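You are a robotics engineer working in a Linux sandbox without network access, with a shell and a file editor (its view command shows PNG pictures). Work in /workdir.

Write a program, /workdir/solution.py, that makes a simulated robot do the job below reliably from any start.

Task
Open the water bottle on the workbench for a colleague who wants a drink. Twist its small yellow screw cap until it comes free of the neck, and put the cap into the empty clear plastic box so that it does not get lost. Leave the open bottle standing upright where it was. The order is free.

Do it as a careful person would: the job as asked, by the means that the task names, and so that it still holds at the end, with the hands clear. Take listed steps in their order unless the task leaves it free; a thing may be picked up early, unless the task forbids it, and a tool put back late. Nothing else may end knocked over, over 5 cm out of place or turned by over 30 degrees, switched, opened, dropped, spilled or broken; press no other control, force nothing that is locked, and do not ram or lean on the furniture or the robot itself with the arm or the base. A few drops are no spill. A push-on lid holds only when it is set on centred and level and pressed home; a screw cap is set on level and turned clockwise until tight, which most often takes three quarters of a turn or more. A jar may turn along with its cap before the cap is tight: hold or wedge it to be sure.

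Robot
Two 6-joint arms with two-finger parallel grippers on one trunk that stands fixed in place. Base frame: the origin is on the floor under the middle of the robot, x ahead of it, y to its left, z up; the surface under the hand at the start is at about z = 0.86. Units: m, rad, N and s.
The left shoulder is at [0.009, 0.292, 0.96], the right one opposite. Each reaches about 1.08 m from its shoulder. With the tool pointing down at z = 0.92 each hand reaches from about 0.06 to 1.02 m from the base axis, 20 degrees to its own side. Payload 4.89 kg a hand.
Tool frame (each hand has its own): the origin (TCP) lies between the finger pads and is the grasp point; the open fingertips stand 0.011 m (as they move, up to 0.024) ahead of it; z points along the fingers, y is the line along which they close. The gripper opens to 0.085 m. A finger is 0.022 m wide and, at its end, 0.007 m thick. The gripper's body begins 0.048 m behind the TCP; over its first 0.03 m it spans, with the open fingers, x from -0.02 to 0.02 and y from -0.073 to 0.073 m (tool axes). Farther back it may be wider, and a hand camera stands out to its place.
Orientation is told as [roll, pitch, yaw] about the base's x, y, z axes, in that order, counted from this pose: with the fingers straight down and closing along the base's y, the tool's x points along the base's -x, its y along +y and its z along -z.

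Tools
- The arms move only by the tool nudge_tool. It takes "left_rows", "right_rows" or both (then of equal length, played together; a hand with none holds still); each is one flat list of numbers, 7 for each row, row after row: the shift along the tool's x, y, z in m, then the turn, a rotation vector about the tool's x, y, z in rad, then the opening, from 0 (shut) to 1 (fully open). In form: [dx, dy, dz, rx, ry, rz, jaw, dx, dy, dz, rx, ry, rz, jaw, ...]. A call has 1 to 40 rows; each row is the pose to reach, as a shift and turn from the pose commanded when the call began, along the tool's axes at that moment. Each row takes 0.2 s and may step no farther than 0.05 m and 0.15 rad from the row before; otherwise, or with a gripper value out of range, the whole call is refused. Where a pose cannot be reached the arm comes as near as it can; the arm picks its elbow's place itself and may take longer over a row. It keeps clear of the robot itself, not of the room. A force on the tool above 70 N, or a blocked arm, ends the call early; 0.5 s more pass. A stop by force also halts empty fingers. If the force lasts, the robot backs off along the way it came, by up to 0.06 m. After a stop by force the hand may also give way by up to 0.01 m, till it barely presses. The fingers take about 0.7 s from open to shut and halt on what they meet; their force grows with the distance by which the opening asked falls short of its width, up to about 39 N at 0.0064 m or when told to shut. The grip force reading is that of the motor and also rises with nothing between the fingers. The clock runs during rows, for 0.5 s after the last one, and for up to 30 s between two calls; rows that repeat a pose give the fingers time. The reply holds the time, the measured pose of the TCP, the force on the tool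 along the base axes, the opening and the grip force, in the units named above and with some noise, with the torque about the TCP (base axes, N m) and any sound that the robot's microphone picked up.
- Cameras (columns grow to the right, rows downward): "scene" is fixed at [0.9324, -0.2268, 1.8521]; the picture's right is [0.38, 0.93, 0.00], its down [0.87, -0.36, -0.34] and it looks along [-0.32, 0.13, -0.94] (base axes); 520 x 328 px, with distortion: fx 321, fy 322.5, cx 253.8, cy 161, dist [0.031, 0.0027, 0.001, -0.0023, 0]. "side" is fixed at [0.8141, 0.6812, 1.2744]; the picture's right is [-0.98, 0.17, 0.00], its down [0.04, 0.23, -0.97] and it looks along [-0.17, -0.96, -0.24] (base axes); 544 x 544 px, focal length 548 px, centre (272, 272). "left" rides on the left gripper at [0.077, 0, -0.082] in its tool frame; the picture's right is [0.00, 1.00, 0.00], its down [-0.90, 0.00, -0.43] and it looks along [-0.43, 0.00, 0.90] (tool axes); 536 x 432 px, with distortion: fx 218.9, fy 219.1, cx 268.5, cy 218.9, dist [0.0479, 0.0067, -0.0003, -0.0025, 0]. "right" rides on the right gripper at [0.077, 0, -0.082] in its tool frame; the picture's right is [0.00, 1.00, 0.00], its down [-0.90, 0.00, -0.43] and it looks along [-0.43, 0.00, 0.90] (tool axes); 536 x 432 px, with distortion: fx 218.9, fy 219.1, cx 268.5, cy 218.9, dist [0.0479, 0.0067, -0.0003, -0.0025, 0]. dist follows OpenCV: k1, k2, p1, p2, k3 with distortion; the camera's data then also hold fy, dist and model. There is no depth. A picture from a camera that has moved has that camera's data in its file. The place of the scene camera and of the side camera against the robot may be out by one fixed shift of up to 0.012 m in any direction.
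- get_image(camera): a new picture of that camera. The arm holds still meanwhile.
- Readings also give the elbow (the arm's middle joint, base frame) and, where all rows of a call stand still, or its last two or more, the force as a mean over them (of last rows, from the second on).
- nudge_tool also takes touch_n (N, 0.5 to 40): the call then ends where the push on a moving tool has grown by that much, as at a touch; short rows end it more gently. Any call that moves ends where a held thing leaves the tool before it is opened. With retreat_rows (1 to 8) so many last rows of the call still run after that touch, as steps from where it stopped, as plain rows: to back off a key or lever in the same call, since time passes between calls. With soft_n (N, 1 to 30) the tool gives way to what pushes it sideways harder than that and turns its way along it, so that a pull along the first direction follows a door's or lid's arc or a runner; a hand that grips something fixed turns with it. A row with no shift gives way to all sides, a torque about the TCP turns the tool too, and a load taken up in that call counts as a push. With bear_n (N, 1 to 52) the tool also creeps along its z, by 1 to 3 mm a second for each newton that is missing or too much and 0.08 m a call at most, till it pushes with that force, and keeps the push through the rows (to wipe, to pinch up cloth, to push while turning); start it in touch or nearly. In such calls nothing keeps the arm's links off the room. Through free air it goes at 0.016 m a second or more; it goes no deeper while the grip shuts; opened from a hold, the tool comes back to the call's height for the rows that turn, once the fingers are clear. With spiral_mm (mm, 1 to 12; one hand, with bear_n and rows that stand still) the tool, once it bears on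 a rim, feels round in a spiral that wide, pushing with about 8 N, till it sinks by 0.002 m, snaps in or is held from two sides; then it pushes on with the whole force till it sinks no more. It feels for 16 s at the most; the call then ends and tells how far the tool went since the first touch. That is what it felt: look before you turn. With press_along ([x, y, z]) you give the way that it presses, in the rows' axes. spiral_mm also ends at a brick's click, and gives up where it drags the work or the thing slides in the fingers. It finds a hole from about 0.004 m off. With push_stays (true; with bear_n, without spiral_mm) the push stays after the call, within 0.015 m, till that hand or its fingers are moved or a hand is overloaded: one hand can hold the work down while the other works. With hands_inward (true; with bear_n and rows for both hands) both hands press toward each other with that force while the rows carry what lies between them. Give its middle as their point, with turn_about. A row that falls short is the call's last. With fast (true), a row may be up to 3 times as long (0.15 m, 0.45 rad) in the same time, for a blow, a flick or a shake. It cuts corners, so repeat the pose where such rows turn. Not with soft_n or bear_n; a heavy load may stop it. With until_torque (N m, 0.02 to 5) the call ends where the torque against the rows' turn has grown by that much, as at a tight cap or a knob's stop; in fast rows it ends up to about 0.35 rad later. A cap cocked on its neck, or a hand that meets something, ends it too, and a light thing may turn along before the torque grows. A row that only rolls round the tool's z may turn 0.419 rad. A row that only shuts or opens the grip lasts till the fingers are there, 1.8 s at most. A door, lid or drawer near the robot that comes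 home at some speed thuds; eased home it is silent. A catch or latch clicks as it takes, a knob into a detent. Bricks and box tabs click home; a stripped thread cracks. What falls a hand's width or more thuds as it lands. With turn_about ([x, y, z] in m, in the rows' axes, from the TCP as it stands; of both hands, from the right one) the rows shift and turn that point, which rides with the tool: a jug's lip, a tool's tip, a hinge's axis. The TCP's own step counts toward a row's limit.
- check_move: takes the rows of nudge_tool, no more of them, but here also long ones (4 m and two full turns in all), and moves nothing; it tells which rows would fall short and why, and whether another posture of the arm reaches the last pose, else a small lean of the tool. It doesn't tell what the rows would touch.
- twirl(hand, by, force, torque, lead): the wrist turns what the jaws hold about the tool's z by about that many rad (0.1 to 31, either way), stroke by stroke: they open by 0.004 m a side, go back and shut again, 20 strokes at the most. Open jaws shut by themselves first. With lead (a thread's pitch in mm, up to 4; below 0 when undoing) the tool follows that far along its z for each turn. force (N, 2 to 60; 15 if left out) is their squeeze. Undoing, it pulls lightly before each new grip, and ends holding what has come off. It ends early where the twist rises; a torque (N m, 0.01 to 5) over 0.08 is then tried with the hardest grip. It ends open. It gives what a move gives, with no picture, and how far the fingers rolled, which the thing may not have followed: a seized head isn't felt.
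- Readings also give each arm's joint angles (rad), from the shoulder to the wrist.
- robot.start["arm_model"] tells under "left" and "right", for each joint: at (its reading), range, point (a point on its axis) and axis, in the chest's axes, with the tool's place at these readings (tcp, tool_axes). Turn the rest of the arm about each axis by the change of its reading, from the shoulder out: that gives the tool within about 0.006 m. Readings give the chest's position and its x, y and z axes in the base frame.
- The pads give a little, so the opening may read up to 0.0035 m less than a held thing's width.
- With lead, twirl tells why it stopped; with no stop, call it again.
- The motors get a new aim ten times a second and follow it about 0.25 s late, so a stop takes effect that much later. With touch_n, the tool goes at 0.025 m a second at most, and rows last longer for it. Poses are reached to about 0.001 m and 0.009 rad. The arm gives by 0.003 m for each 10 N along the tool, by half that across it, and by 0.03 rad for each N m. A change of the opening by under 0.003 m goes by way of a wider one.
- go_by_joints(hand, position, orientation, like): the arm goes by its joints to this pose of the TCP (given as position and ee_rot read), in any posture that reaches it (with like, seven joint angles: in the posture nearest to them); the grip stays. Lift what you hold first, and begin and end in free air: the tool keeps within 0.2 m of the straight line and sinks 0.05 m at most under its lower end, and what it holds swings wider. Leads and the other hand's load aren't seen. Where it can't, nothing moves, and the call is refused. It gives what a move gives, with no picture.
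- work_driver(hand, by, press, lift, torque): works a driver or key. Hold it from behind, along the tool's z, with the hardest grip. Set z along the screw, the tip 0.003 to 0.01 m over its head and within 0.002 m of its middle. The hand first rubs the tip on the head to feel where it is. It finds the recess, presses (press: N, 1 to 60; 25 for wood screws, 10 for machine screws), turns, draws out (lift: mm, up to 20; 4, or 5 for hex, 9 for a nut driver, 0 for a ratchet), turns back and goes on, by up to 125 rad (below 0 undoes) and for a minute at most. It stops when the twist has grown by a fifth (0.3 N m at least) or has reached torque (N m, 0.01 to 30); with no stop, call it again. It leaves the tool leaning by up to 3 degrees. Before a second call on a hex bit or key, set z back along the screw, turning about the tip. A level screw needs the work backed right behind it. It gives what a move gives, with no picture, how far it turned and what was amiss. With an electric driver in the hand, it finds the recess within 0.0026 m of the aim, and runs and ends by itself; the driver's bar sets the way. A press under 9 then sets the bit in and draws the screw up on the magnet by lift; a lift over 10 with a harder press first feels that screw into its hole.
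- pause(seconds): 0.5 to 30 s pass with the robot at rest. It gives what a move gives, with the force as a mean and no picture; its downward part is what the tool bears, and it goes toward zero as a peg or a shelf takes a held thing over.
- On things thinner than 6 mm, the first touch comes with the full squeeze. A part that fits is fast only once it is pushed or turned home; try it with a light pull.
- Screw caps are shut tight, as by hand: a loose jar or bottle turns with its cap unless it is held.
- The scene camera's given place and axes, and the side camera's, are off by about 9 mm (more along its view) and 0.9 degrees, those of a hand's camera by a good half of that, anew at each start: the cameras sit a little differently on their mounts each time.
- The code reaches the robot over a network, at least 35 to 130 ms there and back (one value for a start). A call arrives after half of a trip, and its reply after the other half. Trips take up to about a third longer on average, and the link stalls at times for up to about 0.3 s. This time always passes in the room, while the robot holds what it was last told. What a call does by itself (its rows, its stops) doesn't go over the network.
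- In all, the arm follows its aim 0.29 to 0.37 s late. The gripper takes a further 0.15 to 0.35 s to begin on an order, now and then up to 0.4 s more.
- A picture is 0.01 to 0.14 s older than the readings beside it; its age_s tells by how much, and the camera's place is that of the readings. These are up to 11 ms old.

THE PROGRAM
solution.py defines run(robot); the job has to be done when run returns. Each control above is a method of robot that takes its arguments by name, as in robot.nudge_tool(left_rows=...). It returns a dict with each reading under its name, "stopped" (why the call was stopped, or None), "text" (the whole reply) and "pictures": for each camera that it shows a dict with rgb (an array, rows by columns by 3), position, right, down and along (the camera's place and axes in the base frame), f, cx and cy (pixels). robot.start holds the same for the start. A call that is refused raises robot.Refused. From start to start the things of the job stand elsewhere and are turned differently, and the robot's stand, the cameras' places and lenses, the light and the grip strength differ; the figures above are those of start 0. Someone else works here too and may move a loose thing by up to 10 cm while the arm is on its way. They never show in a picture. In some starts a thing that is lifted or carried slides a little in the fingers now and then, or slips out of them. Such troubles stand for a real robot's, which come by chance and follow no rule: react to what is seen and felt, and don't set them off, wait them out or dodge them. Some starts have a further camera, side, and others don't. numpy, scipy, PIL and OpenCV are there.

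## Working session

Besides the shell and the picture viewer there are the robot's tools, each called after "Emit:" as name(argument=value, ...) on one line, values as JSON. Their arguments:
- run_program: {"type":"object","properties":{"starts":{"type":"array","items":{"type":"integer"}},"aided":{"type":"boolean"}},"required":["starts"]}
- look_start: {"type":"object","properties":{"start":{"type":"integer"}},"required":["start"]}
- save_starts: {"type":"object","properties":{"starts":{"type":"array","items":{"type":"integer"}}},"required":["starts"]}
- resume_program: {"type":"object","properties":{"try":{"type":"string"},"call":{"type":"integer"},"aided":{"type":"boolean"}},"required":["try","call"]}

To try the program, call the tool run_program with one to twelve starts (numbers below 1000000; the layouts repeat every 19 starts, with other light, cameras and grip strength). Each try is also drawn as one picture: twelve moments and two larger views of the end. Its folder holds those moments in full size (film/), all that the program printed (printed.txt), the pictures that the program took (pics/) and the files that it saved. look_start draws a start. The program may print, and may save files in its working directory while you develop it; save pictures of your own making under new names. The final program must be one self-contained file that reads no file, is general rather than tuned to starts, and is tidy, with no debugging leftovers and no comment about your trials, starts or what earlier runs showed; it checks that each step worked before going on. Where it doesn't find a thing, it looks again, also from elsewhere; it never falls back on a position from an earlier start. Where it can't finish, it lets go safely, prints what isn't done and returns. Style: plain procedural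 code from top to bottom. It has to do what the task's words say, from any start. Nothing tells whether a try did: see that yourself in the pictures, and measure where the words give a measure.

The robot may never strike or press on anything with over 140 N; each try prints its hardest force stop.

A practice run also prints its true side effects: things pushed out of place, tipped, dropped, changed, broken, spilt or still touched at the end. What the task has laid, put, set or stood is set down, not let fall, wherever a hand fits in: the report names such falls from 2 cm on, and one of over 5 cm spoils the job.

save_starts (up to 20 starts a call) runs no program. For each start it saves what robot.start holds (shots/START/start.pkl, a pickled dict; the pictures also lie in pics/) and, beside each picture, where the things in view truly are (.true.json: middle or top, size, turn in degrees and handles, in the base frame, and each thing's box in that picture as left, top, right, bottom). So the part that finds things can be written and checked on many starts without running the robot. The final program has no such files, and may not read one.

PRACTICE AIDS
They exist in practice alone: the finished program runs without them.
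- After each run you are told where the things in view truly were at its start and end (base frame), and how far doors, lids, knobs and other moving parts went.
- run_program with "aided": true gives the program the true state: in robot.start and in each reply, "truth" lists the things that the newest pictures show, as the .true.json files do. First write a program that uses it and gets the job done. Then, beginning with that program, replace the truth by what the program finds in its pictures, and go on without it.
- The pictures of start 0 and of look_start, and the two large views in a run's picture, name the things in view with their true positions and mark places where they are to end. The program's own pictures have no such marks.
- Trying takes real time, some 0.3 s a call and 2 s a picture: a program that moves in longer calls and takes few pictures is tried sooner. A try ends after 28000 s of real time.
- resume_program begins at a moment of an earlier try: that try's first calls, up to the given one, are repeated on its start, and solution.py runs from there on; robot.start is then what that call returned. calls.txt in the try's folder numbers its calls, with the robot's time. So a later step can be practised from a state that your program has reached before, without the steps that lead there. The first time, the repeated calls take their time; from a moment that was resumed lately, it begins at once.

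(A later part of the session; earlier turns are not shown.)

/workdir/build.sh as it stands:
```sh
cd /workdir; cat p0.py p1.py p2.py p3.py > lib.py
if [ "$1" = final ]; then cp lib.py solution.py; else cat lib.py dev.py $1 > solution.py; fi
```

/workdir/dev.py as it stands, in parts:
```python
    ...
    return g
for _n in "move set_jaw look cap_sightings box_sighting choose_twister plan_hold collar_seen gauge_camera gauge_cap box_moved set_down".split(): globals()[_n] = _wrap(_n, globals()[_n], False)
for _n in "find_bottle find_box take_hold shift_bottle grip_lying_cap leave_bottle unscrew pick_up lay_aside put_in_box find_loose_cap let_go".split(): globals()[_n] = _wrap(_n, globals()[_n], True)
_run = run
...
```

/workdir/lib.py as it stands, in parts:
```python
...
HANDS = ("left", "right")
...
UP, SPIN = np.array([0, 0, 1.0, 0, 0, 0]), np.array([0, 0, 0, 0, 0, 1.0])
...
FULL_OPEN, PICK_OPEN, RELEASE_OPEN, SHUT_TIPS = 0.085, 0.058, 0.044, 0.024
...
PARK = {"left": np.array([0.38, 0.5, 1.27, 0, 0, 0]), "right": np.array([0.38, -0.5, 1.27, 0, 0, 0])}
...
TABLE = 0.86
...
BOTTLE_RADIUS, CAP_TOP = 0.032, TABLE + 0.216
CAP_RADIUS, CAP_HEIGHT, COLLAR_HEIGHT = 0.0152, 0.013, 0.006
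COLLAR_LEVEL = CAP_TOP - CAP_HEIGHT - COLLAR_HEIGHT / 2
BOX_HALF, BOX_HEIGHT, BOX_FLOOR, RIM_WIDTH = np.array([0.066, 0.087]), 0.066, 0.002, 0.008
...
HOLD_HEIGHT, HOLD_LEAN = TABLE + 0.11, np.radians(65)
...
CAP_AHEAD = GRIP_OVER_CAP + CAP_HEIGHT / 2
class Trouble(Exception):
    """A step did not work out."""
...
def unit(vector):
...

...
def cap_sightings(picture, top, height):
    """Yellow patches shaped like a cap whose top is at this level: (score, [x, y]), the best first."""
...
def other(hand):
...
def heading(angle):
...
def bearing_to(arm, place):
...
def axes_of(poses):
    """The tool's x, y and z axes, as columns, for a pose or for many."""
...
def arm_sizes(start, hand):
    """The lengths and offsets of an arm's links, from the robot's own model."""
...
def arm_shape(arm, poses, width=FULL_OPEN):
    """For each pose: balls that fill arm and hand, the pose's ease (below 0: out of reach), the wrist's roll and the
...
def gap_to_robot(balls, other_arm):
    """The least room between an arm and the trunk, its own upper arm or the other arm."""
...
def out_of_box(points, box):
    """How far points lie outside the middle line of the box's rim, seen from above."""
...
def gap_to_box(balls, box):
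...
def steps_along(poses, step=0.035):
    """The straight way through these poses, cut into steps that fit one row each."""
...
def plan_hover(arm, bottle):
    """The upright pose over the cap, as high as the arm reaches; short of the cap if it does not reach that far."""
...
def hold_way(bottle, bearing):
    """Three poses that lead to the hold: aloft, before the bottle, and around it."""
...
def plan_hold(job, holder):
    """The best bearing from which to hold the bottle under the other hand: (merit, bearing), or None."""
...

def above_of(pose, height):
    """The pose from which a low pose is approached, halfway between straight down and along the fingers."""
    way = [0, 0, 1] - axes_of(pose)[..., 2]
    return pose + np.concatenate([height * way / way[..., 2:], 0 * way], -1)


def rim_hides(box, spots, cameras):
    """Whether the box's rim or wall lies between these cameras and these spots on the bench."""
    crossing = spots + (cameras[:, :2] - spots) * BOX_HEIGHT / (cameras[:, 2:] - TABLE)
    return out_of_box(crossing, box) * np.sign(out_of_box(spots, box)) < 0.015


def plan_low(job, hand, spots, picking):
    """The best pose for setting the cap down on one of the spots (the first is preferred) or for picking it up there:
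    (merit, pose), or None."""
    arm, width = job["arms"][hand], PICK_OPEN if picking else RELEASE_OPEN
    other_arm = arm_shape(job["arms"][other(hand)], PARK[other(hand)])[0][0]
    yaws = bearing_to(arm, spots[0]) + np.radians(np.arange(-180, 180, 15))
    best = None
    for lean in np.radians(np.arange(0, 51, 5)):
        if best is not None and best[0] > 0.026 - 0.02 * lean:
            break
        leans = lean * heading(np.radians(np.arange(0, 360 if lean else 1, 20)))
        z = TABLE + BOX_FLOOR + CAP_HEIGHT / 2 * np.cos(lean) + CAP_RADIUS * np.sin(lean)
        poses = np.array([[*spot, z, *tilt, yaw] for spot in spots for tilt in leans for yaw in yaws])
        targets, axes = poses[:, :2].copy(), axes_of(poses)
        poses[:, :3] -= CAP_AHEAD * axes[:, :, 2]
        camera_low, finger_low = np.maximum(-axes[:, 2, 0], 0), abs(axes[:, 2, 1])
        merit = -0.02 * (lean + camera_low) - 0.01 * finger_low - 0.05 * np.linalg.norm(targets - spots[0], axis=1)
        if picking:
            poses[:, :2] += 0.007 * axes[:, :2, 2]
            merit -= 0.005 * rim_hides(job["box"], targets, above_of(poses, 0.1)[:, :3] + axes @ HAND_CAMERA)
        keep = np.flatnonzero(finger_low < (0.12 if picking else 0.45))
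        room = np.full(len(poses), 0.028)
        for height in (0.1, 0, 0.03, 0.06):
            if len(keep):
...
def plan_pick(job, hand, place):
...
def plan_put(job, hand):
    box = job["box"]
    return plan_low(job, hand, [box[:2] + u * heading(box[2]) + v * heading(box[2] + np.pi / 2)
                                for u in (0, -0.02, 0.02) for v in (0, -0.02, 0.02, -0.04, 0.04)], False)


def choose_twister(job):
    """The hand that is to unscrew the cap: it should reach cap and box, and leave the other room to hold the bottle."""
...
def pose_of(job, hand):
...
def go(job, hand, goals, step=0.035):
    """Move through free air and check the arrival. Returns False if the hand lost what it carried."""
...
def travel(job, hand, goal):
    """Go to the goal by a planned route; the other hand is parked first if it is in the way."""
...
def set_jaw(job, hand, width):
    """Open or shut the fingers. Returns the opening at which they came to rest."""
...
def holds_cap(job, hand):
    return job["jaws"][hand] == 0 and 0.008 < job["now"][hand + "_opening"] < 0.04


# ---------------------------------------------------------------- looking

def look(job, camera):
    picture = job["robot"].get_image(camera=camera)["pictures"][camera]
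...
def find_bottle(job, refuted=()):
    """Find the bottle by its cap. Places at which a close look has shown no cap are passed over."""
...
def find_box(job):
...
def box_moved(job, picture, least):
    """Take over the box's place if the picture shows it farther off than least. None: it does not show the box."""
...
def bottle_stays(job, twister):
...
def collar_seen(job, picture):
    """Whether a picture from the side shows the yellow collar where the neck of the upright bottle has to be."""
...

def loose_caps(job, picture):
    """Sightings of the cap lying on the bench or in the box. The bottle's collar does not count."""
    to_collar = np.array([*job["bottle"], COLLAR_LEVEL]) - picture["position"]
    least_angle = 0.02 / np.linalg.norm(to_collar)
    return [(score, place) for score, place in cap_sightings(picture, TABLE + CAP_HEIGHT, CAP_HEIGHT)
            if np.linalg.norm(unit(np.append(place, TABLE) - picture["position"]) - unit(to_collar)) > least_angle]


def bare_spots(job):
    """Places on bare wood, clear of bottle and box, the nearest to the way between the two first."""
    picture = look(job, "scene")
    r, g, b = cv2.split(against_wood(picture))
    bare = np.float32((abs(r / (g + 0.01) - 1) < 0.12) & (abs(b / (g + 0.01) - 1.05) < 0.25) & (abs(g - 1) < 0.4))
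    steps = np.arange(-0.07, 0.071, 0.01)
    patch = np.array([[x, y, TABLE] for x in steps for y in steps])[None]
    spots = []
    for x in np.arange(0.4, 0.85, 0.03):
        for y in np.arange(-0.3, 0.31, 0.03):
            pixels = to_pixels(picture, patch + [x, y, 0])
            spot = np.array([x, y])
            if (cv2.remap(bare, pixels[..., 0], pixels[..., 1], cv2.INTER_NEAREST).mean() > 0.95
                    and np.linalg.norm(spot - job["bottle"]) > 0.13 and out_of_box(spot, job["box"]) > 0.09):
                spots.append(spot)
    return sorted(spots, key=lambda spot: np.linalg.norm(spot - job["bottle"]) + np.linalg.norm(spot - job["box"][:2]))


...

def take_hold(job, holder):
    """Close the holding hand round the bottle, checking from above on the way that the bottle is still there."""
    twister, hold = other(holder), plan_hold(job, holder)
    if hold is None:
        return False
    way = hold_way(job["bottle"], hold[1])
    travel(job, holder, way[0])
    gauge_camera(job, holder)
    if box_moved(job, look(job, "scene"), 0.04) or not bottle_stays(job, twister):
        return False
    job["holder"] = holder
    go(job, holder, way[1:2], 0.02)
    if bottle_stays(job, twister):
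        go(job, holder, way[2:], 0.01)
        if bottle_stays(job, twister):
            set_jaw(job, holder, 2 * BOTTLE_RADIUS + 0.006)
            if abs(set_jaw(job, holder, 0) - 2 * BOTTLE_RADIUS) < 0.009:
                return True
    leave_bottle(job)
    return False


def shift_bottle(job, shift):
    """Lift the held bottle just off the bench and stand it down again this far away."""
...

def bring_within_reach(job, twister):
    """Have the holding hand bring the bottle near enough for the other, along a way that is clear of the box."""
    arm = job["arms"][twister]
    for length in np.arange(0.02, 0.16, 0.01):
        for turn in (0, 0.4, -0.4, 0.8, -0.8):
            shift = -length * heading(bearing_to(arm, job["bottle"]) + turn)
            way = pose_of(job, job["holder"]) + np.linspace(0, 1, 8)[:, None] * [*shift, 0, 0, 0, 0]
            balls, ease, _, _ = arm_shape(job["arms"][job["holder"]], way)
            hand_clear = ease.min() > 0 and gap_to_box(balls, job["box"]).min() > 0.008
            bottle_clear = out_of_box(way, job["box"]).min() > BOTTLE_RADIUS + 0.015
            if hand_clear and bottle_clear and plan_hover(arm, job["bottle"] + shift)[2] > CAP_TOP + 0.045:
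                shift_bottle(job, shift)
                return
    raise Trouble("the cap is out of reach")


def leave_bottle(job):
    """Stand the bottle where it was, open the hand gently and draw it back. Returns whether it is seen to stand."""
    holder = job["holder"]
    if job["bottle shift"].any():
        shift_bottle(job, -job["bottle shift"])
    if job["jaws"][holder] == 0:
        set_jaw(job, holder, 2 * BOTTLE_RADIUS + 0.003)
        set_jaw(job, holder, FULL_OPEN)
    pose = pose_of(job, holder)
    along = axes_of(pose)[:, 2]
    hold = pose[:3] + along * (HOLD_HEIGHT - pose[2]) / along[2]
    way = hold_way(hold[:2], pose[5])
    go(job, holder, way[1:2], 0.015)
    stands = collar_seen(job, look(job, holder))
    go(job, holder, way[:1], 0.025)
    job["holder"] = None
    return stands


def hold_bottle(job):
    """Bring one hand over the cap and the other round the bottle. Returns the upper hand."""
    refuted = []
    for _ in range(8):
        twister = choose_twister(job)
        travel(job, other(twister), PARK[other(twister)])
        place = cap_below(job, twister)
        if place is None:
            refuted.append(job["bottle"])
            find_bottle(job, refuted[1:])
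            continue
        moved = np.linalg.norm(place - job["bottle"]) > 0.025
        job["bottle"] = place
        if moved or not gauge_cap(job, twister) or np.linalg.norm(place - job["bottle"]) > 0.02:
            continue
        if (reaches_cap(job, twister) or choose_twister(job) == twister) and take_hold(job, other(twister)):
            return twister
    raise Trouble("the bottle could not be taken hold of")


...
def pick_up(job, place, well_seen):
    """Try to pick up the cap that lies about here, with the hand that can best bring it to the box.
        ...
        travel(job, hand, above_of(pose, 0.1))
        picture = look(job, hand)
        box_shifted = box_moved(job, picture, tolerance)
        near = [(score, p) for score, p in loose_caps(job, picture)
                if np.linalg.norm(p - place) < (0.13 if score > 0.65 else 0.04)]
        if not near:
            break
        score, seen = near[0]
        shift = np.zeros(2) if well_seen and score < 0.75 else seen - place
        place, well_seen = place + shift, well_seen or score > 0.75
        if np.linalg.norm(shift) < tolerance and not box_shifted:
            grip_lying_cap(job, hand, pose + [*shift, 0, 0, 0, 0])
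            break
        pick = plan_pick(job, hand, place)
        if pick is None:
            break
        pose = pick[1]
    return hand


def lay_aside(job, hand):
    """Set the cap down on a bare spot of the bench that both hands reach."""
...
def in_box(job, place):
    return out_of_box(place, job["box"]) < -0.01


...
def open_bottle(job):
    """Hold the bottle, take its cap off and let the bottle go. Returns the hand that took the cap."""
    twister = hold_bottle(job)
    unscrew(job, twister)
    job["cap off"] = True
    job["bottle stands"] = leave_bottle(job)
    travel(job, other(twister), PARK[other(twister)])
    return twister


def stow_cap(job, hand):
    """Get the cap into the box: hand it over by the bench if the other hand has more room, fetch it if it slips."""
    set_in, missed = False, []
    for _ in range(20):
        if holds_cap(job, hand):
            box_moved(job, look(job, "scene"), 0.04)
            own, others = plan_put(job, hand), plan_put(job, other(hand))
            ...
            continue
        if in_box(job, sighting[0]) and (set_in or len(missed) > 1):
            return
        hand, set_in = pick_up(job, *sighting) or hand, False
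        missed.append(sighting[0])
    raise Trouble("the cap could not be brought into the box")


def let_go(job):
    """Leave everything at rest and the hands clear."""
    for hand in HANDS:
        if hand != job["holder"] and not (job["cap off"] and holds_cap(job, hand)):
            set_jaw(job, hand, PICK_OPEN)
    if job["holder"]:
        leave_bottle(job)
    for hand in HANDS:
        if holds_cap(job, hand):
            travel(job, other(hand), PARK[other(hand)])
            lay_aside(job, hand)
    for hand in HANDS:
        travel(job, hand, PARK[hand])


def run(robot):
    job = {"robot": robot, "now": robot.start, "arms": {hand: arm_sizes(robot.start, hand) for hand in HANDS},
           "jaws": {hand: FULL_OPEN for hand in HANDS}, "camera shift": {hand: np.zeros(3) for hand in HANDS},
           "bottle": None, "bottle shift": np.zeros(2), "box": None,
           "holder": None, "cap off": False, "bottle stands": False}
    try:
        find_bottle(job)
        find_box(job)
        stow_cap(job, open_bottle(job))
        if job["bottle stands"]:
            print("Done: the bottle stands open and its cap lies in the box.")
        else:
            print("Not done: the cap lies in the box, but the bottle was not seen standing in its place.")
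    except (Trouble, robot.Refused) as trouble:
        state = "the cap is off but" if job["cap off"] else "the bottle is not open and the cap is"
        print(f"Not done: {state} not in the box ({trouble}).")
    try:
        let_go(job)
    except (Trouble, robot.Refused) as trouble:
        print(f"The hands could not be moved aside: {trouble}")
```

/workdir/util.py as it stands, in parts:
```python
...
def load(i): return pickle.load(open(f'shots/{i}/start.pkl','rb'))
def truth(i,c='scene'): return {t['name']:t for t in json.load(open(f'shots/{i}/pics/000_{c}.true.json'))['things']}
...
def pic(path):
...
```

```bash
cd /workdir
python3 - <<'E'
def sub(f, a, b):
    s=open(f).read(); assert s.count(a)==1,(f,a,s.count(a)); open(f,'w').write(s.replace(a,b))

# ---- planning
sub('p2.py','''    """The best pose for setting the cap down on one of the spots (the first is preferred) or for picking it up there:
    (merit, pose), or None."""''','''    """The best pose for setting the cap down on one of the spots (x, y, level; the first is preferred) or for picking
    it up there: (merit, pose), or None."""''')
sub('p2.py','''        z = TABLE + BOX_FLOOR + CAP_HEIGHT / 2 * np.cos(lean) + CAP_RADIUS * np.sin(lean)
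        poses = np.array([[*spot, z, *tilt, yaw] for spot in spots for tilt in leans for yaw in yaws])
        targets, axes = poses[:, :2].copy(), axes_of(poses)
        poses[:, :3] -= CAP_AHEAD * axes[:, :, 2]
''','''        rise = BOX_FLOOR + CAP_HEIGHT / 2 * np.cos(lean) + CAP_RADIUS * np.sin(lean)
        poses = np.array([[*spot, *tilt, yaw] for spot in spots for tilt in leans for yaw in yaws])
        targets, axes = poses[:, :3].copy(), axes_of(poses)
        poses[:, :3] += rise * UP[:3] - CAP_AHEAD * axes[:, :, 2]
''')
sub('p2.py','''    crossing = spots + (cameras[:, :2] - spots) * BOX_HEIGHT / (cameras[:, 2:] - TABLE)
''','''    crossing = spots + (cameras - spots) * BOX_HEIGHT / (cameras[:, 2:] - TABLE)
''')
sub('p2.py','''    return plan_low(job, hand, [box[:2] + u * heading(box[2]) + v * heading(box[2] + np.pi / 2)
''','''    return plan_low(job, hand, [np.append(box[:2] + u * heading(box[2]) + v * heading(box[2] + np.pi / 2), TABLE)
''')
sub('p2.py','''def above_of(pose, height):''','''def free_shifts(job, direction):
    """Shifts of the bottle in about this direction, the shortest first, that its holder has reach and room for."""
    holder, bearing = job["hold"]
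    parked = arm_shape(job["arms"][other(holder)], PARK[other(holder)])[0][0]
    for length in np.arange(0.02, 0.16, 0.01):
        for turn in (0, 0.4, -0.4, 0.8, -0.8, 1.2, -1.2):
            shift = length * heading(direction + turn)
            way = steps_along([*hold_way(job["bottle"] + shift, bearing), hold_way(job["bottle"], bearing)[-1]], 0.02)
            balls, ease, _, _ = arm_shape(job["arms"][holder], way)
            hand_gap = min(gap_to_box(balls, job["box"]).min(), gap_to_robot(balls, parked).min())
            bottle_gap = out_of_box(job["bottle"] + np.linspace(0.2, 1, 5)[:, None] * shift, job["box"]).min()
            if ease.min() > 0 and hand_gap > 0.008 and bottle_gap > BOTTLE_RADIUS + 0.015:
                yield shift


def above_of(pose, height):''')

# ---- moving
sub('p3.py','''    return job["jaws"][hand] == 0 and 0.008 < job["now"][hand + "_opening"] < 0.04
''','''    return job["jaws"][hand] == 0 and 0.008 < job["now"][hand + "_opening"] < 0.04


def holds_bottle(job, hand):
    return job["jaws"][hand] == 0 and abs(job["now"][hand + "_opening"] - 2 * BOTTLE_RADIUS) < 0.009
''')
# ---- looking
s=open('p3.py').read()
a=s.index('def loose_caps'); b=s.index('def bare_spots')
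s=s[:a]+'''def loose_caps(job, picture):
    """Sightings of the cap on the bench, in the box or on its rim: (score, [x, y, level]), the best first.
    Each line of sight counts once, at the level that suits the cap's size best, and that to the collar not at all."""
    sightings = [(score, np.append(place, level)) for level in (TABLE, TABLE + BOX_HEIGHT)
                 for score, place in cap_sightings(picture, level + CAP_HEIGHT, CAP_HEIGHT)
                 if level == TABLE or abs(out_of_box(place, job["box"])) < 0.015]
    taken, kept = [np.array([*job["bottle"], COLLAR_LEVEL]) - picture["position"]], []
    for score, place in sorted(sightings, key=lambda sighting: -sighting[0]):
        sight = place - picture["position"]
        if all(np.linalg.norm(np.cross(unit(sight), earlier)) > 0.02 for earlier in taken):
            taken.append(sight)
            kept.append((score, place))
    return kept


'''+s[b:]
open('p3.py','w').write(s)
sub('p3.py','''    return sorted(spots, key=lambda spot: np.linalg.norm(spot - job["bottle"]) + np.linalg.norm(spot - job["box"][:2]))
''','''    spots.sort(key=lambda spot: np.linalg.norm(spot - job["bottle"]) + np.linalg.norm(spot - job["box"][:2]))
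    return [np.append(spot, TABLE) for spot in spots]
''')
# ---- steps
sub('p3.py','''def take_hold(job, holder):''','''def shut_on_bottle(job, holder):
    """Bring the fingers up to the bottle before they squeeze. Returns whether they hold it."""
    set_jaw(job, holder, 2 * BOTTLE_RADIUS + 0.006)
    set_jaw(job, holder, 0)
    return holds_bottle(job, holder)


def take_hold(job, holder):''')
sub('p3.py','''    job["holder"] = holder
    go(job, holder, way[1:2], 0.02)
    if bottle_stays(job, twister):
        go(job, holder, way[2:], 0.01)
        if bottle_stays(job, twister):
            set_jaw(job, holder, 2 * BOTTLE_RADIUS + 0.006)
            if abs(set_jaw(job, holder, 0) - 2 * BOTTLE_RADIUS) < 0.009:
                return True
''','''    job["holder"], job["hold"] = holder, (holder, hold[1])
    go(job, holder, way[1:2], 0.02)
    if bottle_stays(job, twister):
        go(job, holder, way[2:], 0.01)
        if bottle_stays(job, twister) and shut_on_bottle(job, holder):
            return True
''')
s=open('p3.py').read()
a=s.index('def bring_within_reach'); b=s.index('def hold_bottle')
s=s[:a]+'''def bring_within_reach(job, twister):
    """Have the holding hand bring the bottle near enough for the other."""
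    arm = job["arms"][twister]
    for shift in free_shifts(job, bearing_to(arm, job["bottle"]) + np.pi):
        if plan_hover(arm, job["bottle"] + shift)[2] > CAP_TOP + 0.045:
            shift_bottle(job, shift)
            return
    raise Trouble("the cap is out of reach")


def leave_bottle(job, away=(0, 0)):
    """Stand the bottle where it was, or this far away from there, open the hand gently and draw it back.
    Notes whether the bottle is seen to stand."""
    holder, shift = job["holder"], away - job["bottle shift"]
    if shift.any() and holds_bottle(job, holder):
        shift_bottle(job, shift)
    if job["jaws"][holder] == 0:
        set_jaw(job, holder, 2 * BOTTLE_RADIUS + 0.003)
        set_jaw(job, holder, FULL_OPEN)
    pose = pose_of(job, holder)
    along = axes_of(pose)[:, 2]
    hold = pose[:3] + along * (HOLD_HEIGHT - pose[2]) / along[2]
    way = hold_way(hold[:2], pose[5])
    go(job, holder, way[1:2], 0.015)
    job["bottle stands"] = collar_seen(job, look(job, holder))
    go(job, holder, way[:1], 0.025)
    job["holder"] = None


def move_open_bottle(job, away):
    """Take the open bottle by the same grip as before and stand it this far away from its own place."""
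    holder, bearing = job["hold"]
    way = hold_way(job["bottle"], bearing)
    travel(job, other(holder), PARK[other(holder)])
    set_jaw(job, holder, FULL_OPEN)
    travel(job, holder, way[0])
    job["holder"] = holder
    go(job, holder, way[1:2], 0.02)
    if collar_seen(job, look(job, holder)):
        go(job, holder, way[2:], 0.01)
        shut_on_bottle(job, holder)
    leave_bottle(job, away)
    travel(job, holder, PARK[holder])


def make_room(job, place):
    """Stand the bottle aside, with some room to spare, if that lets a hand get at the cap that lies here."""
    x, y = job["bottle"] - place[:2]
    for shift in free_shifts(job, np.arctan2(y, x)):
        trials = [{**job, "bottle": job["bottle"] + share * shift} for share in (0.7, 1)]
        if any(all(plan_pick(trial, hand, place) and plan_put(trial, hand) for trial in trials) for hand in HANDS):
            move_open_bottle(job, job["bottle shift"] + shift)
            return


'''+s[b:]
open('p3.py','w').write(s)
sub('p3.py','''        shift = np.zeros(2) if well_seen''','''        shift = np.zeros(3) if well_seen''')
sub('p3.py','''pose + [*shift, 0, 0, 0, 0])
            break''','''pose + [*shift, 0, 0, 0])
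            break''')
sub('p3.py','''    return out_of_box(place, job["box"]) < -0.01''','''    return place[2] < TABLE + BOX_HEIGHT / 2 and out_of_box(place, job["box"]) < -0.01''')
sub('p3.py','''    job["bottle stands"] = leave_bottle(job)
    travel''','''    leave_bottle(job)
    travel''')
sub('p3.py','''        if in_box(job, sighting[0]) and (set_in or len(missed) > 1):
            return
        hand, set_in = pick_up(job, *sighting) or hand, False
        missed.append(sighting[0])
''','''        place, well_seen = sighting
        if in_box(job, place) and (set_in or len(missed) > 1):
            return
        if not in_box(job, place) and not any(plan_pick(job, h, place) for h in HANDS):
            make_room(job, place)
        hand, set_in = pick_up(job, place, well_seen) or hand, False
        missed.append(place)
''')
s=open('p3.py').read()
a=s.index('def let_go')
s=s[:a]+'''def let_go(job):
    """Leave everything at rest, the bottle in its own place and the hands clear."""
    for hand in HANDS:
        if hand != job["holder"] and not (job["cap off"] and holds_cap(job, hand)):
            set_jaw(job, hand, PICK_OPEN)
    if job["holder"]:
        leave_bottle(job)
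    for hand in HANDS:
        if holds_cap(job, hand):
            travel(job, other(hand), PARK[other(hand)])
            lay_aside(job, hand)
    if job["bottle shift"].any():
        move_open_bottle(job, (0, 0))
    for hand in HANDS:
        travel(job, hand, PARK[hand])


def run(robot):
    job = {"robot": robot, "now": robot.start, "arms": {hand: arm_sizes(robot.start, hand) for hand in HANDS},
           "jaws": {hand: FULL_OPEN for hand in HANDS}, "camera shift": {hand: np.zeros(3) for hand in HANDS},
           "bottle": None, "bottle shift": np.zeros(2), "box": None, "holder": None, "hold": None,
           "cap off": False, "cap in box": False, "bottle stands": True}
    try:
        find_bottle(job)
        find_box(job)
        stow_cap(job, open_bottle(job))
        job["cap in box"] = True
    except (Trouble, robot.Refused) as trouble:
        print(f"Stopped: {trouble}.")
    try:
        let_go(job)
    except (Trouble, robot.Refused) as trouble:
        print(f"Not done: the hands are not clear ({trouble}).")
    checks = {"the bottle is not open": job["cap off"], "the cap is not in the box": job["cap in box"],
              "the bottle was not seen standing in its place": job["bottle stands"] and not job["bottle shift"].any()}
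    undone = [text for text, done in checks.items() if not done]
    print(f"Not done: {'; '.join(undone)}." if undone else "The bottle stands open and its cap lies in the box.")
'''
open('p3.py','w').write(s)
E
sed -i 's/"find_bottle find_box take_hold/"make_room move_open_bottle find_bottle find_box take_hold/; s/gauge_cap box_moved set_down"/gauge_cap box_moved set_down loose_caps"/' dev.py
sh build.sh final; awk 'length>120' solution.py
cat > trim.py <<'E'
from util import *
from lib import *
np.set_printoptions(precision=3,suppress=True,linewidth=200)
for f,b,x in [('runs/022_start1/pics/059_left.png',[0.687,-0.011],[0.9192,0.059,1.4835]),('runs/022_start2/pics/062_left.png',[0.545,-0.199],[0.534,0.05,0.087]),('runs/022_start2/pics/066_left.png',[0.545,-0.199],[0.536,0.048,0.087]),('runs/022_start2/pics/068_scene.png',[0.545,-0.199],[0.536,0.048,0.087]),('runs/023_start13/pics/061_right.png',[0.579,-0.16],[0.7404,-0.1596,1.658])]:
    s=load(0)
    job=dict(now=s,arms={h:arm_sizes(s,h) for h in HANDS},bottle=np.array(b),box=np.array(x),holder=None)
    r=loose_caps(job,pic(f)); print(f,[(round(a,2),p) for a,p in r[:3]])
    for h in HANDS: print('   ',h,plan_pick(job,h,r[0][1]))
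E
python3 trim.py
cat > tdrop.py <<'E'
from util import load, truth
from lib import *
import lib, sys, time
from multiprocessing import Pool
np.set_printoptions(precision=3,suppress=True,linewidth=200)
def one(i):
    s=load(i); t=truth(i)
    b=np.array(t['water bottle']['centre'][:2]); x=np.array([*t['plastic box']['centre'][:2],np.radians(t['plastic box']['yaw'])])
    job=dict(now=s,arms={h:arm_sizes(s,h) for h in HANDS},bottle=b,box=x,holder=None); job['bottle shift']=np.zeros(2)
    tw=choose_twister(job); job['hold']=(other(tw),plan_hold(job,other(tw))[1])
    d=np.linalg.norm(x[:2]-b); u=(x[:2]-b)/d
    out=''; got=[]; lib.move_open_bottle=lambda job,away: got.append(away); tm=0
    for a in np.arange(0.05,d,0.01):
        p=b+a*u; o=out_of_box(p,x)
        if abs(o)<0.008:
            out+='r' if any(plan_pick(job,h,np.append(p,TABLE+BOX_HEIGHT)) for h in HANDS) else 'R'; continue
        p=np.append(p,TABLE)
        if o<0: break
        ok=any(plan_pick(job,h,p) for h in HANDS)
        if ok: out+='.'; continue
        n=len(got); t0=time.time(); make_room(job,p); tm=max(tm,time.time()-t0)
        out+='m' if len(got)>n else 'X'
    return i,tw,out,round(tm,1),np.array(got).tolist() and np.round(np.array(got)*100).astype(int).tolist()
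for r in Pool(2).map(one,range(19)): print(*r)
E
time python3 tdrop.py
```

```text
runs/022_start1/pics/059_left.png [(np.float64(0.97), array([0.83 , 0.035, 0.926]))]
    left (np.float64(0.022742254821155314), array([ 0.829,  0.035,  0.953,  0.067,  0.056, -0.987]))
    right (np.float64(0.018085017929979685), array([0.828, 0.035, 0.954, 0.164, 0.06 , 1.058]))
runs/022_start2/pics/062_left.png [(np.float64(0.93), array([ 0.53 , -0.029,  0.926])), (np.float64(0.4), array([ 0.505, -0.202,  0.86 ])), (np.float64(0.34), array([ 0.646, -0.209,  0.86 ]))]
    left (np.float64(0.02403404314971307), array([ 0.53 , -0.028,  0.953, -0.044, -0.076, -0.501]))
    right (np.float64(0.02405539859185004), array([ 0.53 , -0.028,  0.953, -0.015, -0.086, -0.354]))
runs/022_start2/pics/066_left.png [(np.float64(0.92), array([ 0.529, -0.031,  0.926])), (np.float64(0.48), array([ 0.743, -0.206,  0.86 ])), (np.float64(0.43), array([ 0.503, -0.198,  0.86 ]))]
    left (np.float64(0.023401102302197566), array([ 0.53 , -0.03 ,  0.953, -0.044, -0.076, -0.503]))
    right (np.float64(0.023928648008705023), array([ 0.53 , -0.03 ,  0.953, -0.044, -0.076, -0.355]))
runs/022_start2/pics/068_scene.png [(np.float64(0.94), array([ 0.548, -0.026,  0.926])), (np.float64(0.38), array([ 0.432, -0.216,  0.86 ])), (np.float64(0.35), array([ 0.677, -0.222,  0.86 ]))]
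    left (np.float64(0.02373945965247046), array([ 0.548, -0.025,  0.953, -0.044, -0.076, -0.217]))
    right (np.float64(0.021953171034611335), array([ 0.548, -0.025,  0.953, -0.044, -0.076, -0.368]))
runs/023_start13/pics/061_right.png [(np.float64(0.87), array([ 0.63 , -0.152,  0.86 ])), (np.float64(0.42), array([ 0.377, -0.269,  0.86 ])), (np.float64(0.32), array([ 0.796, -0.247,  0.86 ]))]
    left None
    right None
0 right mmmXrr 7.9 [[0, -6], [0, -5], [-3, -7]]
1 left mmm......Xrr 9.0 [[-4, -1], [-2, -1], [-2, -1]]
2 left mm..........r 0.7 [[0, -3], [0, -2]]
3 left ...............................................rr 0 []
4 right .....................rr 0 []
5 left m.....................Xrr 2.7 [[-2, -1]]
6 right m.......Xrr 8.2 [[-2, 1]]
7 right m........................rr 1.1 [[-2, 1]]
8 right m......................rrr 1.4 [[-2, 0]]
9 left m............Xrr 10.5 [[-1, 2]]
10 right m...................r 0.3 [[-2, 1]]
11 right m........mrr 1.7 [[-3, 1], [-2, 1]]
12 left mmmmmX.r 2.8 [[-1, -2], [-1, -2], [-1, -2], [-1, -2], [-3, 1]]
13 right mmXrr 10.7 [[-6, 0], [-9, 0]]
14 left mrr 1.1 [[-5, 2]]
15 right m..................rr 1.2 [[-2, 0]]
16 right m.........................rrr 0.1 [[0, -2]]
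17 right mmm........rr 2.7 [[-4, -2], [-1, -2], [-2, -1]]
18 left ....................................Xrr 8.8 []
real	1m13.913s
user	2m17.330s
sys	0m2.180s
```

```bash
cd /workdir && cat > inj_spot.py <<'E'

# ---- DEV fault injection: the cap leaves the fingers over the rim or right beside the bottle
MODE = "MODEX"
_rng = np.random.default_rng()
_done = []
_pib = put_in_box
def put_in_box(job, hand):
    if _done:
        return _pib(job, hand)
    _done.append(1)
    b, x = job["bottle"], job["box"]
    u = unit(x[:2] - b)
    if MODE == "rim":
        put = plan_put(job, hand)
        travel(job, hand, above_of(put[1], 0.1))
        box_moved(job, look(job, hand), 0.002); x = job["box"]
        pose = None
        for k in range(30):
            v = heading(np.arctan2(-u[1], -u[0]) + _rng.uniform(-1.2, 1.2))
            p = min((x[:2] + a * v for a in np.arange(0.04, 0.12, 0.001)), key=lambda p: abs(out_of_box(p, x)))
            plan = plan_pick(job, hand, np.append(p, TABLE + BOX_HEIGHT))
            if plan and np.linalg.norm(plan[1][3:5]) < 0.2:
                pose = plan[1]; break
        if pose is None:
            print("INJECT none"); return _pib(job, hand)
        travel(job, hand, above_of(pose, 0.08))
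        go(job, hand, [above_of(pose, 0.006)], 0.01)
        set_jaw(job, hand, 0.045)
        go(job, hand, [above_of(pose, 0.08)], 0.02)
        print("INJECT rim", p)
    else:
        a = _rng.uniform(0.052, 0.062)
        pose = pose_of(job, hand); pose[:2] = b + a * u
        if arm_shape(job["arms"][hand], pose)[1][0] < 0:
            pose[3:5] = 0.3 * heading(bearing_to(job["arms"][hand], b))
        go(job, hand, [pose])
        set_jaw(job, hand, 0.045)
        print("INJECT gap", a, pose)
    set_jaw(job, hand, 0)
    print("INJECTED drop", file=_LOG, flush=True)
    return False
E
sed s/MODEX/rim/ inj_spot.py > inj_tmp.py; sh build.sh inj_tmp.py
```

```text
(no output)
```

Emit:
run_program(starts=[1,2,4,6,9,11,12,13,14,16])

```text
start 1: the program ran to its end; ended at 132 s after 61 calls; force stops 0; side effects: none; picture: runs/024_start1/film.png
truly, at the start (base frame, m): water bottle middle [0.687, -0.011, 0.966], turned 158.0 degrees; lid middle [0.687, -0.011, 1.07], turned 158.0 degrees; plastic box middle [0.922, 0.058, 0.893], turned 87.0 degrees
truly, at the end (base frame, m): water bottle middle [0.688, -0.012, 0.966], turned 159.0 degrees; lid middle [0.962, 0.052, 0.87], turned -50.0 degrees; plastic box middle [0.922, 0.058, 0.893], turned 87.0 degrees
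truly, parts that move: spray trigger turns from 0 (shut) to 17 (open) degrees: -0 at the start, -0 to -0 on the way, -0 at the end
INJECT rim [0.8395 0.0541]
The bottle stands open and its cap lies in the box.

start 2: the program ran to its end; ended at 248 s after 131 calls; force stops 0; side effects: water/cap on the floor; picture: runs/024_start2/film.png
truly, at the start (base frame, m): water bottle middle [0.545, -0.199, 0.966], turned -113.0 degrees; lid middle [0.545, -0.199, 1.07], turned -113.0 degrees; plastic box middle [0.534, 0.053, 0.893], turned 6.0 degrees
truly, at the end (base frame, m): water bottle middle [0.546, -0.198, 0.966], turned -112.0 degrees; lid middle [0.499, 0.419, 0.016], turned -109.0 degrees; plastic box middle [0.534, 0.053, 0.893], turned 6.0 degrees
truly, parts that move: spray trigger turns from 0 (shut) to 17 (open) degrees: -0 at the start, -0 to -0 on the way, -0 at the end
INJECT rim [ 0.4759 -0.022 ]
The cap is not seen on the bench; it may have fallen back onto the neck.
Stopped: the bottle was not found.
Not done: the cap is not in the box.

start 4: the program ran to its end; ended at 151 s after 73 calls; force stops 0; side effects: none; picture: runs/024_start4/film.png
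truly, at the start (base frame, m): water bottle middle [0.515, -0.083, 0.966], turned 60.0 degrees; lid middle [0.515, -0.083, 1.07], turned 60.0 degrees; plastic box middle [0.866, -0.088, 0.893], turned -111.0 degrees
truly, at the end (base frame, m): water bottle middle [0.515, -0.083, 0.966], turned 60.0 degrees; lid middle [0.865, -0.09, 0.87], turned -91.0 degrees; plastic box middle [0.863, -0.087, 0.893], turned -112.0 degrees
truly, parts that move: spray trigger turns from 0 (shut) to 17 (open) degrees: -0 at the start, -0 to -0 on the way, -0 at the end
INJECT rim [ 0.8022 -0.0172]
The bottle stands open and its cap lies in the box.

start 6: the program ran to its end; ended at 158 s after 74 calls; force stops 0; side effects: none; picture: runs/024_start6/film.png
truly, at the start (base frame, m): water bottle middle [0.516, -0.065, 0.966], turned 104.0 degrees; lid middle [0.516, -0.065, 1.07], turned 104.0 degrees; plastic box middle [0.728, -0.147, 0.893], turned 78.0 degrees
truly, at the end (base frame, m): water bottle middle [0.516, -0.066, 0.966], turned 104.0 degrees; lid middle [0.724, -0.149, 0.87], turned -43.0 degrees; plastic box middle [0.727, -0.145, 0.893], turned 80.0 degrees
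truly, parts that move: spray trigger turns from 0 (shut) to 17 (open) degrees: -0 at the start, -0 to -0 on the way, -0 at the end
INJECT rim [ 0.6389 -0.1617]
The bottle stands open and its cap lies in the box.

start 9: the program ran to its end; ended at 146 s after 72 calls; force stops 0; side effects: none; picture: runs/024_start9/film.png
truly, at the start (base frame, m): water bottle middle [0.518, 0.186, 0.966], turned 38.0 degrees; lid middle [0.518, 0.186, 1.07], turned 38.0 degrees; plastic box middle [0.611, -0.056, 0.893], turned -55.0 degrees; kitchen scale tare button middle [0.657, 0.408, 0.879], slid to -0.0 (shut 0.0, open 0.002)
truly, at the end (base frame, m): water bottle middle [0.519, 0.185, 0.966], turned 38.0 degrees; lid middle [0.614, -0.058, 0.87], turned -157.0 degrees; plastic box middle [0.611, -0.056, 0.893], turned -55.0 degrees
truly, parts that move: kitchen scale tare button slides from 0 (shut) to 2 (open) mm: -0 at the start, -0 to -0 on the way, -0 at the end; spray trigger turns from 0 (shut) to 17 (open) degrees: -0 at the start, -0 to -0 on the way, -0 at the end
INJECT rim [0.6159 0.0217]
The bottle stands open and its cap lies in the box.

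start 11: the program ran to its end; ended at 152 s after 71 calls; force stops 0; side effects: none; picture: runs/024_start11/film.png
truly, at the start (base frame, m): water bottle middle [0.566, -0.123, 0.966], turned -98.0 degrees; lid middle [0.566, -0.123, 1.07], turned -98.0 degrees; plastic box middle [0.805, -0.185, 0.893], turned 53.0 degrees
truly, at the end (base frame, m): water bottle middle [0.567, -0.123, 0.966], turned -98.0 degrees; lid middle [0.806, -0.187, 0.87], turned 78.0 degrees; plastic box middle [0.805, -0.185, 0.893], turned 53.0 degrees
truly, parts that move: spray trigger turns from 0 (shut) to 17 (open) degrees: -0 at the start, -0 to -0 on the way, -0 at the end
INJECT rim [ 0.746  -0.2186]
The bottle stands open and its cap lies in the box.

start 12: the program ran to its end; ended at 156 s after 70 calls; force stops 0; side effects: none; picture: runs/024_start12/film.png
truly, at the start (base frame, m): water bottle middle [0.578, -0.072, 0.966], turned -153.0 degrees; lid middle [0.578, -0.072, 1.07], turned -153.0 degrees; plastic box middle [0.68, 0.082, 0.893], turned 76.0 degrees
truly, at the end (base frame, m): water bottle middle [0.578, -0.072, 0.966], turned -153.0 degrees; lid middle [0.681, 0.083, 0.87], turned -73.0 degrees; plastic box middle [0.68, 0.082, 0.893], turned 76.0 degrees
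truly, parts that move: spray trigger turns from 0 (shut) to 17 (open) degrees: -0 at the start, -0 to -0 on the way, -0 at the end; kitchen scale tare button slides from 0 (shut) to 2 (open) mm: -0 at the start, -0 to -0 on the way, -0 at the end
INJECT rim [0.6139 0.0352]
The bottle stands open and its cap lies in the box.

start 13: the program ran to its end; ended at 160 s after 76 calls; force stops 0; side effects: none; picture: runs/024_start13/film.png
truly, at the start (base frame, m): water bottle middle [0.579, -0.16, 0.966], turned -42.0 degrees; lid middle [0.579, -0.16, 1.07], turned -42.0 degrees; plastic box middle [0.746, -0.162, 0.893], turned -86.0 degrees
truly, at the end (base frame, m): water bottle middle [0.579, -0.161, 0.966], turned -42.0 degrees; lid middle [0.741, -0.157, 0.87], turned 76.0 degrees; plastic box middle [0.742, -0.159, 0.893], turned -80.0 degrees
truly, parts that move: spray trigger turns from 0 (shut) to 17 (open) degrees: -0 at the start, -0 to -0 on the way, -0 at the end
INJECT rim [ 0.664  -0.1592]
The bottle stands open and its cap lies in the box.

start 14: the program ran to its end; ended at 161 s after 77 calls; force stops 0; side effects: none; picture: runs/024_start14/film.png
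truly, at the start (base frame, m): water bottle middle [0.54, -0.124, 0.966], turned 98.0 degrees; lid middle [0.54, -0.124, 1.07], turned 98.0 degrees; plastic box middle [0.702, -0.114, 0.893], turned -51.0 degrees
truly, at the end (base frame, m): water bottle middle [0.54, -0.125, 0.966], turned 98.0 degrees; lid middle [0.701, -0.121, 0.87], turned -121.0 degrees; plastic box middle [0.7, -0.118, 0.893], turned -50.0 degrees
truly, parts that move: spray trigger turns from 0 (shut) to 17 (open) degrees: -0 at the start, -0 to -0 on the way, -0 at the end
INJECT rim [ 0.6678 -0.2045]
The bottle stands open and its cap lies in the box.

start 16: the program ran to its end; ended at 173 s after 88 calls; force stops 0; side effects: none; picture: runs/024_start16/film.png
truly, at the start (base frame, m): water bottle middle [0.509, -0.164, 0.966], turned -74.0 degrees; lid middle [0.509, -0.164, 1.07], turned -74.0 degrees; plastic box middle [0.509, 0.243, 0.893], turned 45.0 degrees
truly, at the end (base frame, m): water bottle middle [0.509, -0.165, 0.966], turned -76.0 degrees; lid middle [0.504, 0.241, 0.87], turned 132.0 degrees; plastic box middle [0.509, 0.243, 0.893], turned 45.0 degrees
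truly, parts that move: spray trigger turns from 0 (shut) to 17 (open) degrees: -0 at the start, -0 to -0 on the way, -0 at the end; kitchen scale tare button slides from 0 (shut) to 2 (open) mm: -0 at the start, -0 to -0 on the way, -0 at the end; third drawer cabinet drawer slides from 0 (shut) to 395 (open) mm: 0 at the start, 0 to 0 on the way, 0 at the end
INJECT rim [0.5448 0.1587]
The bottle stands open and its cap lies in the box.
```

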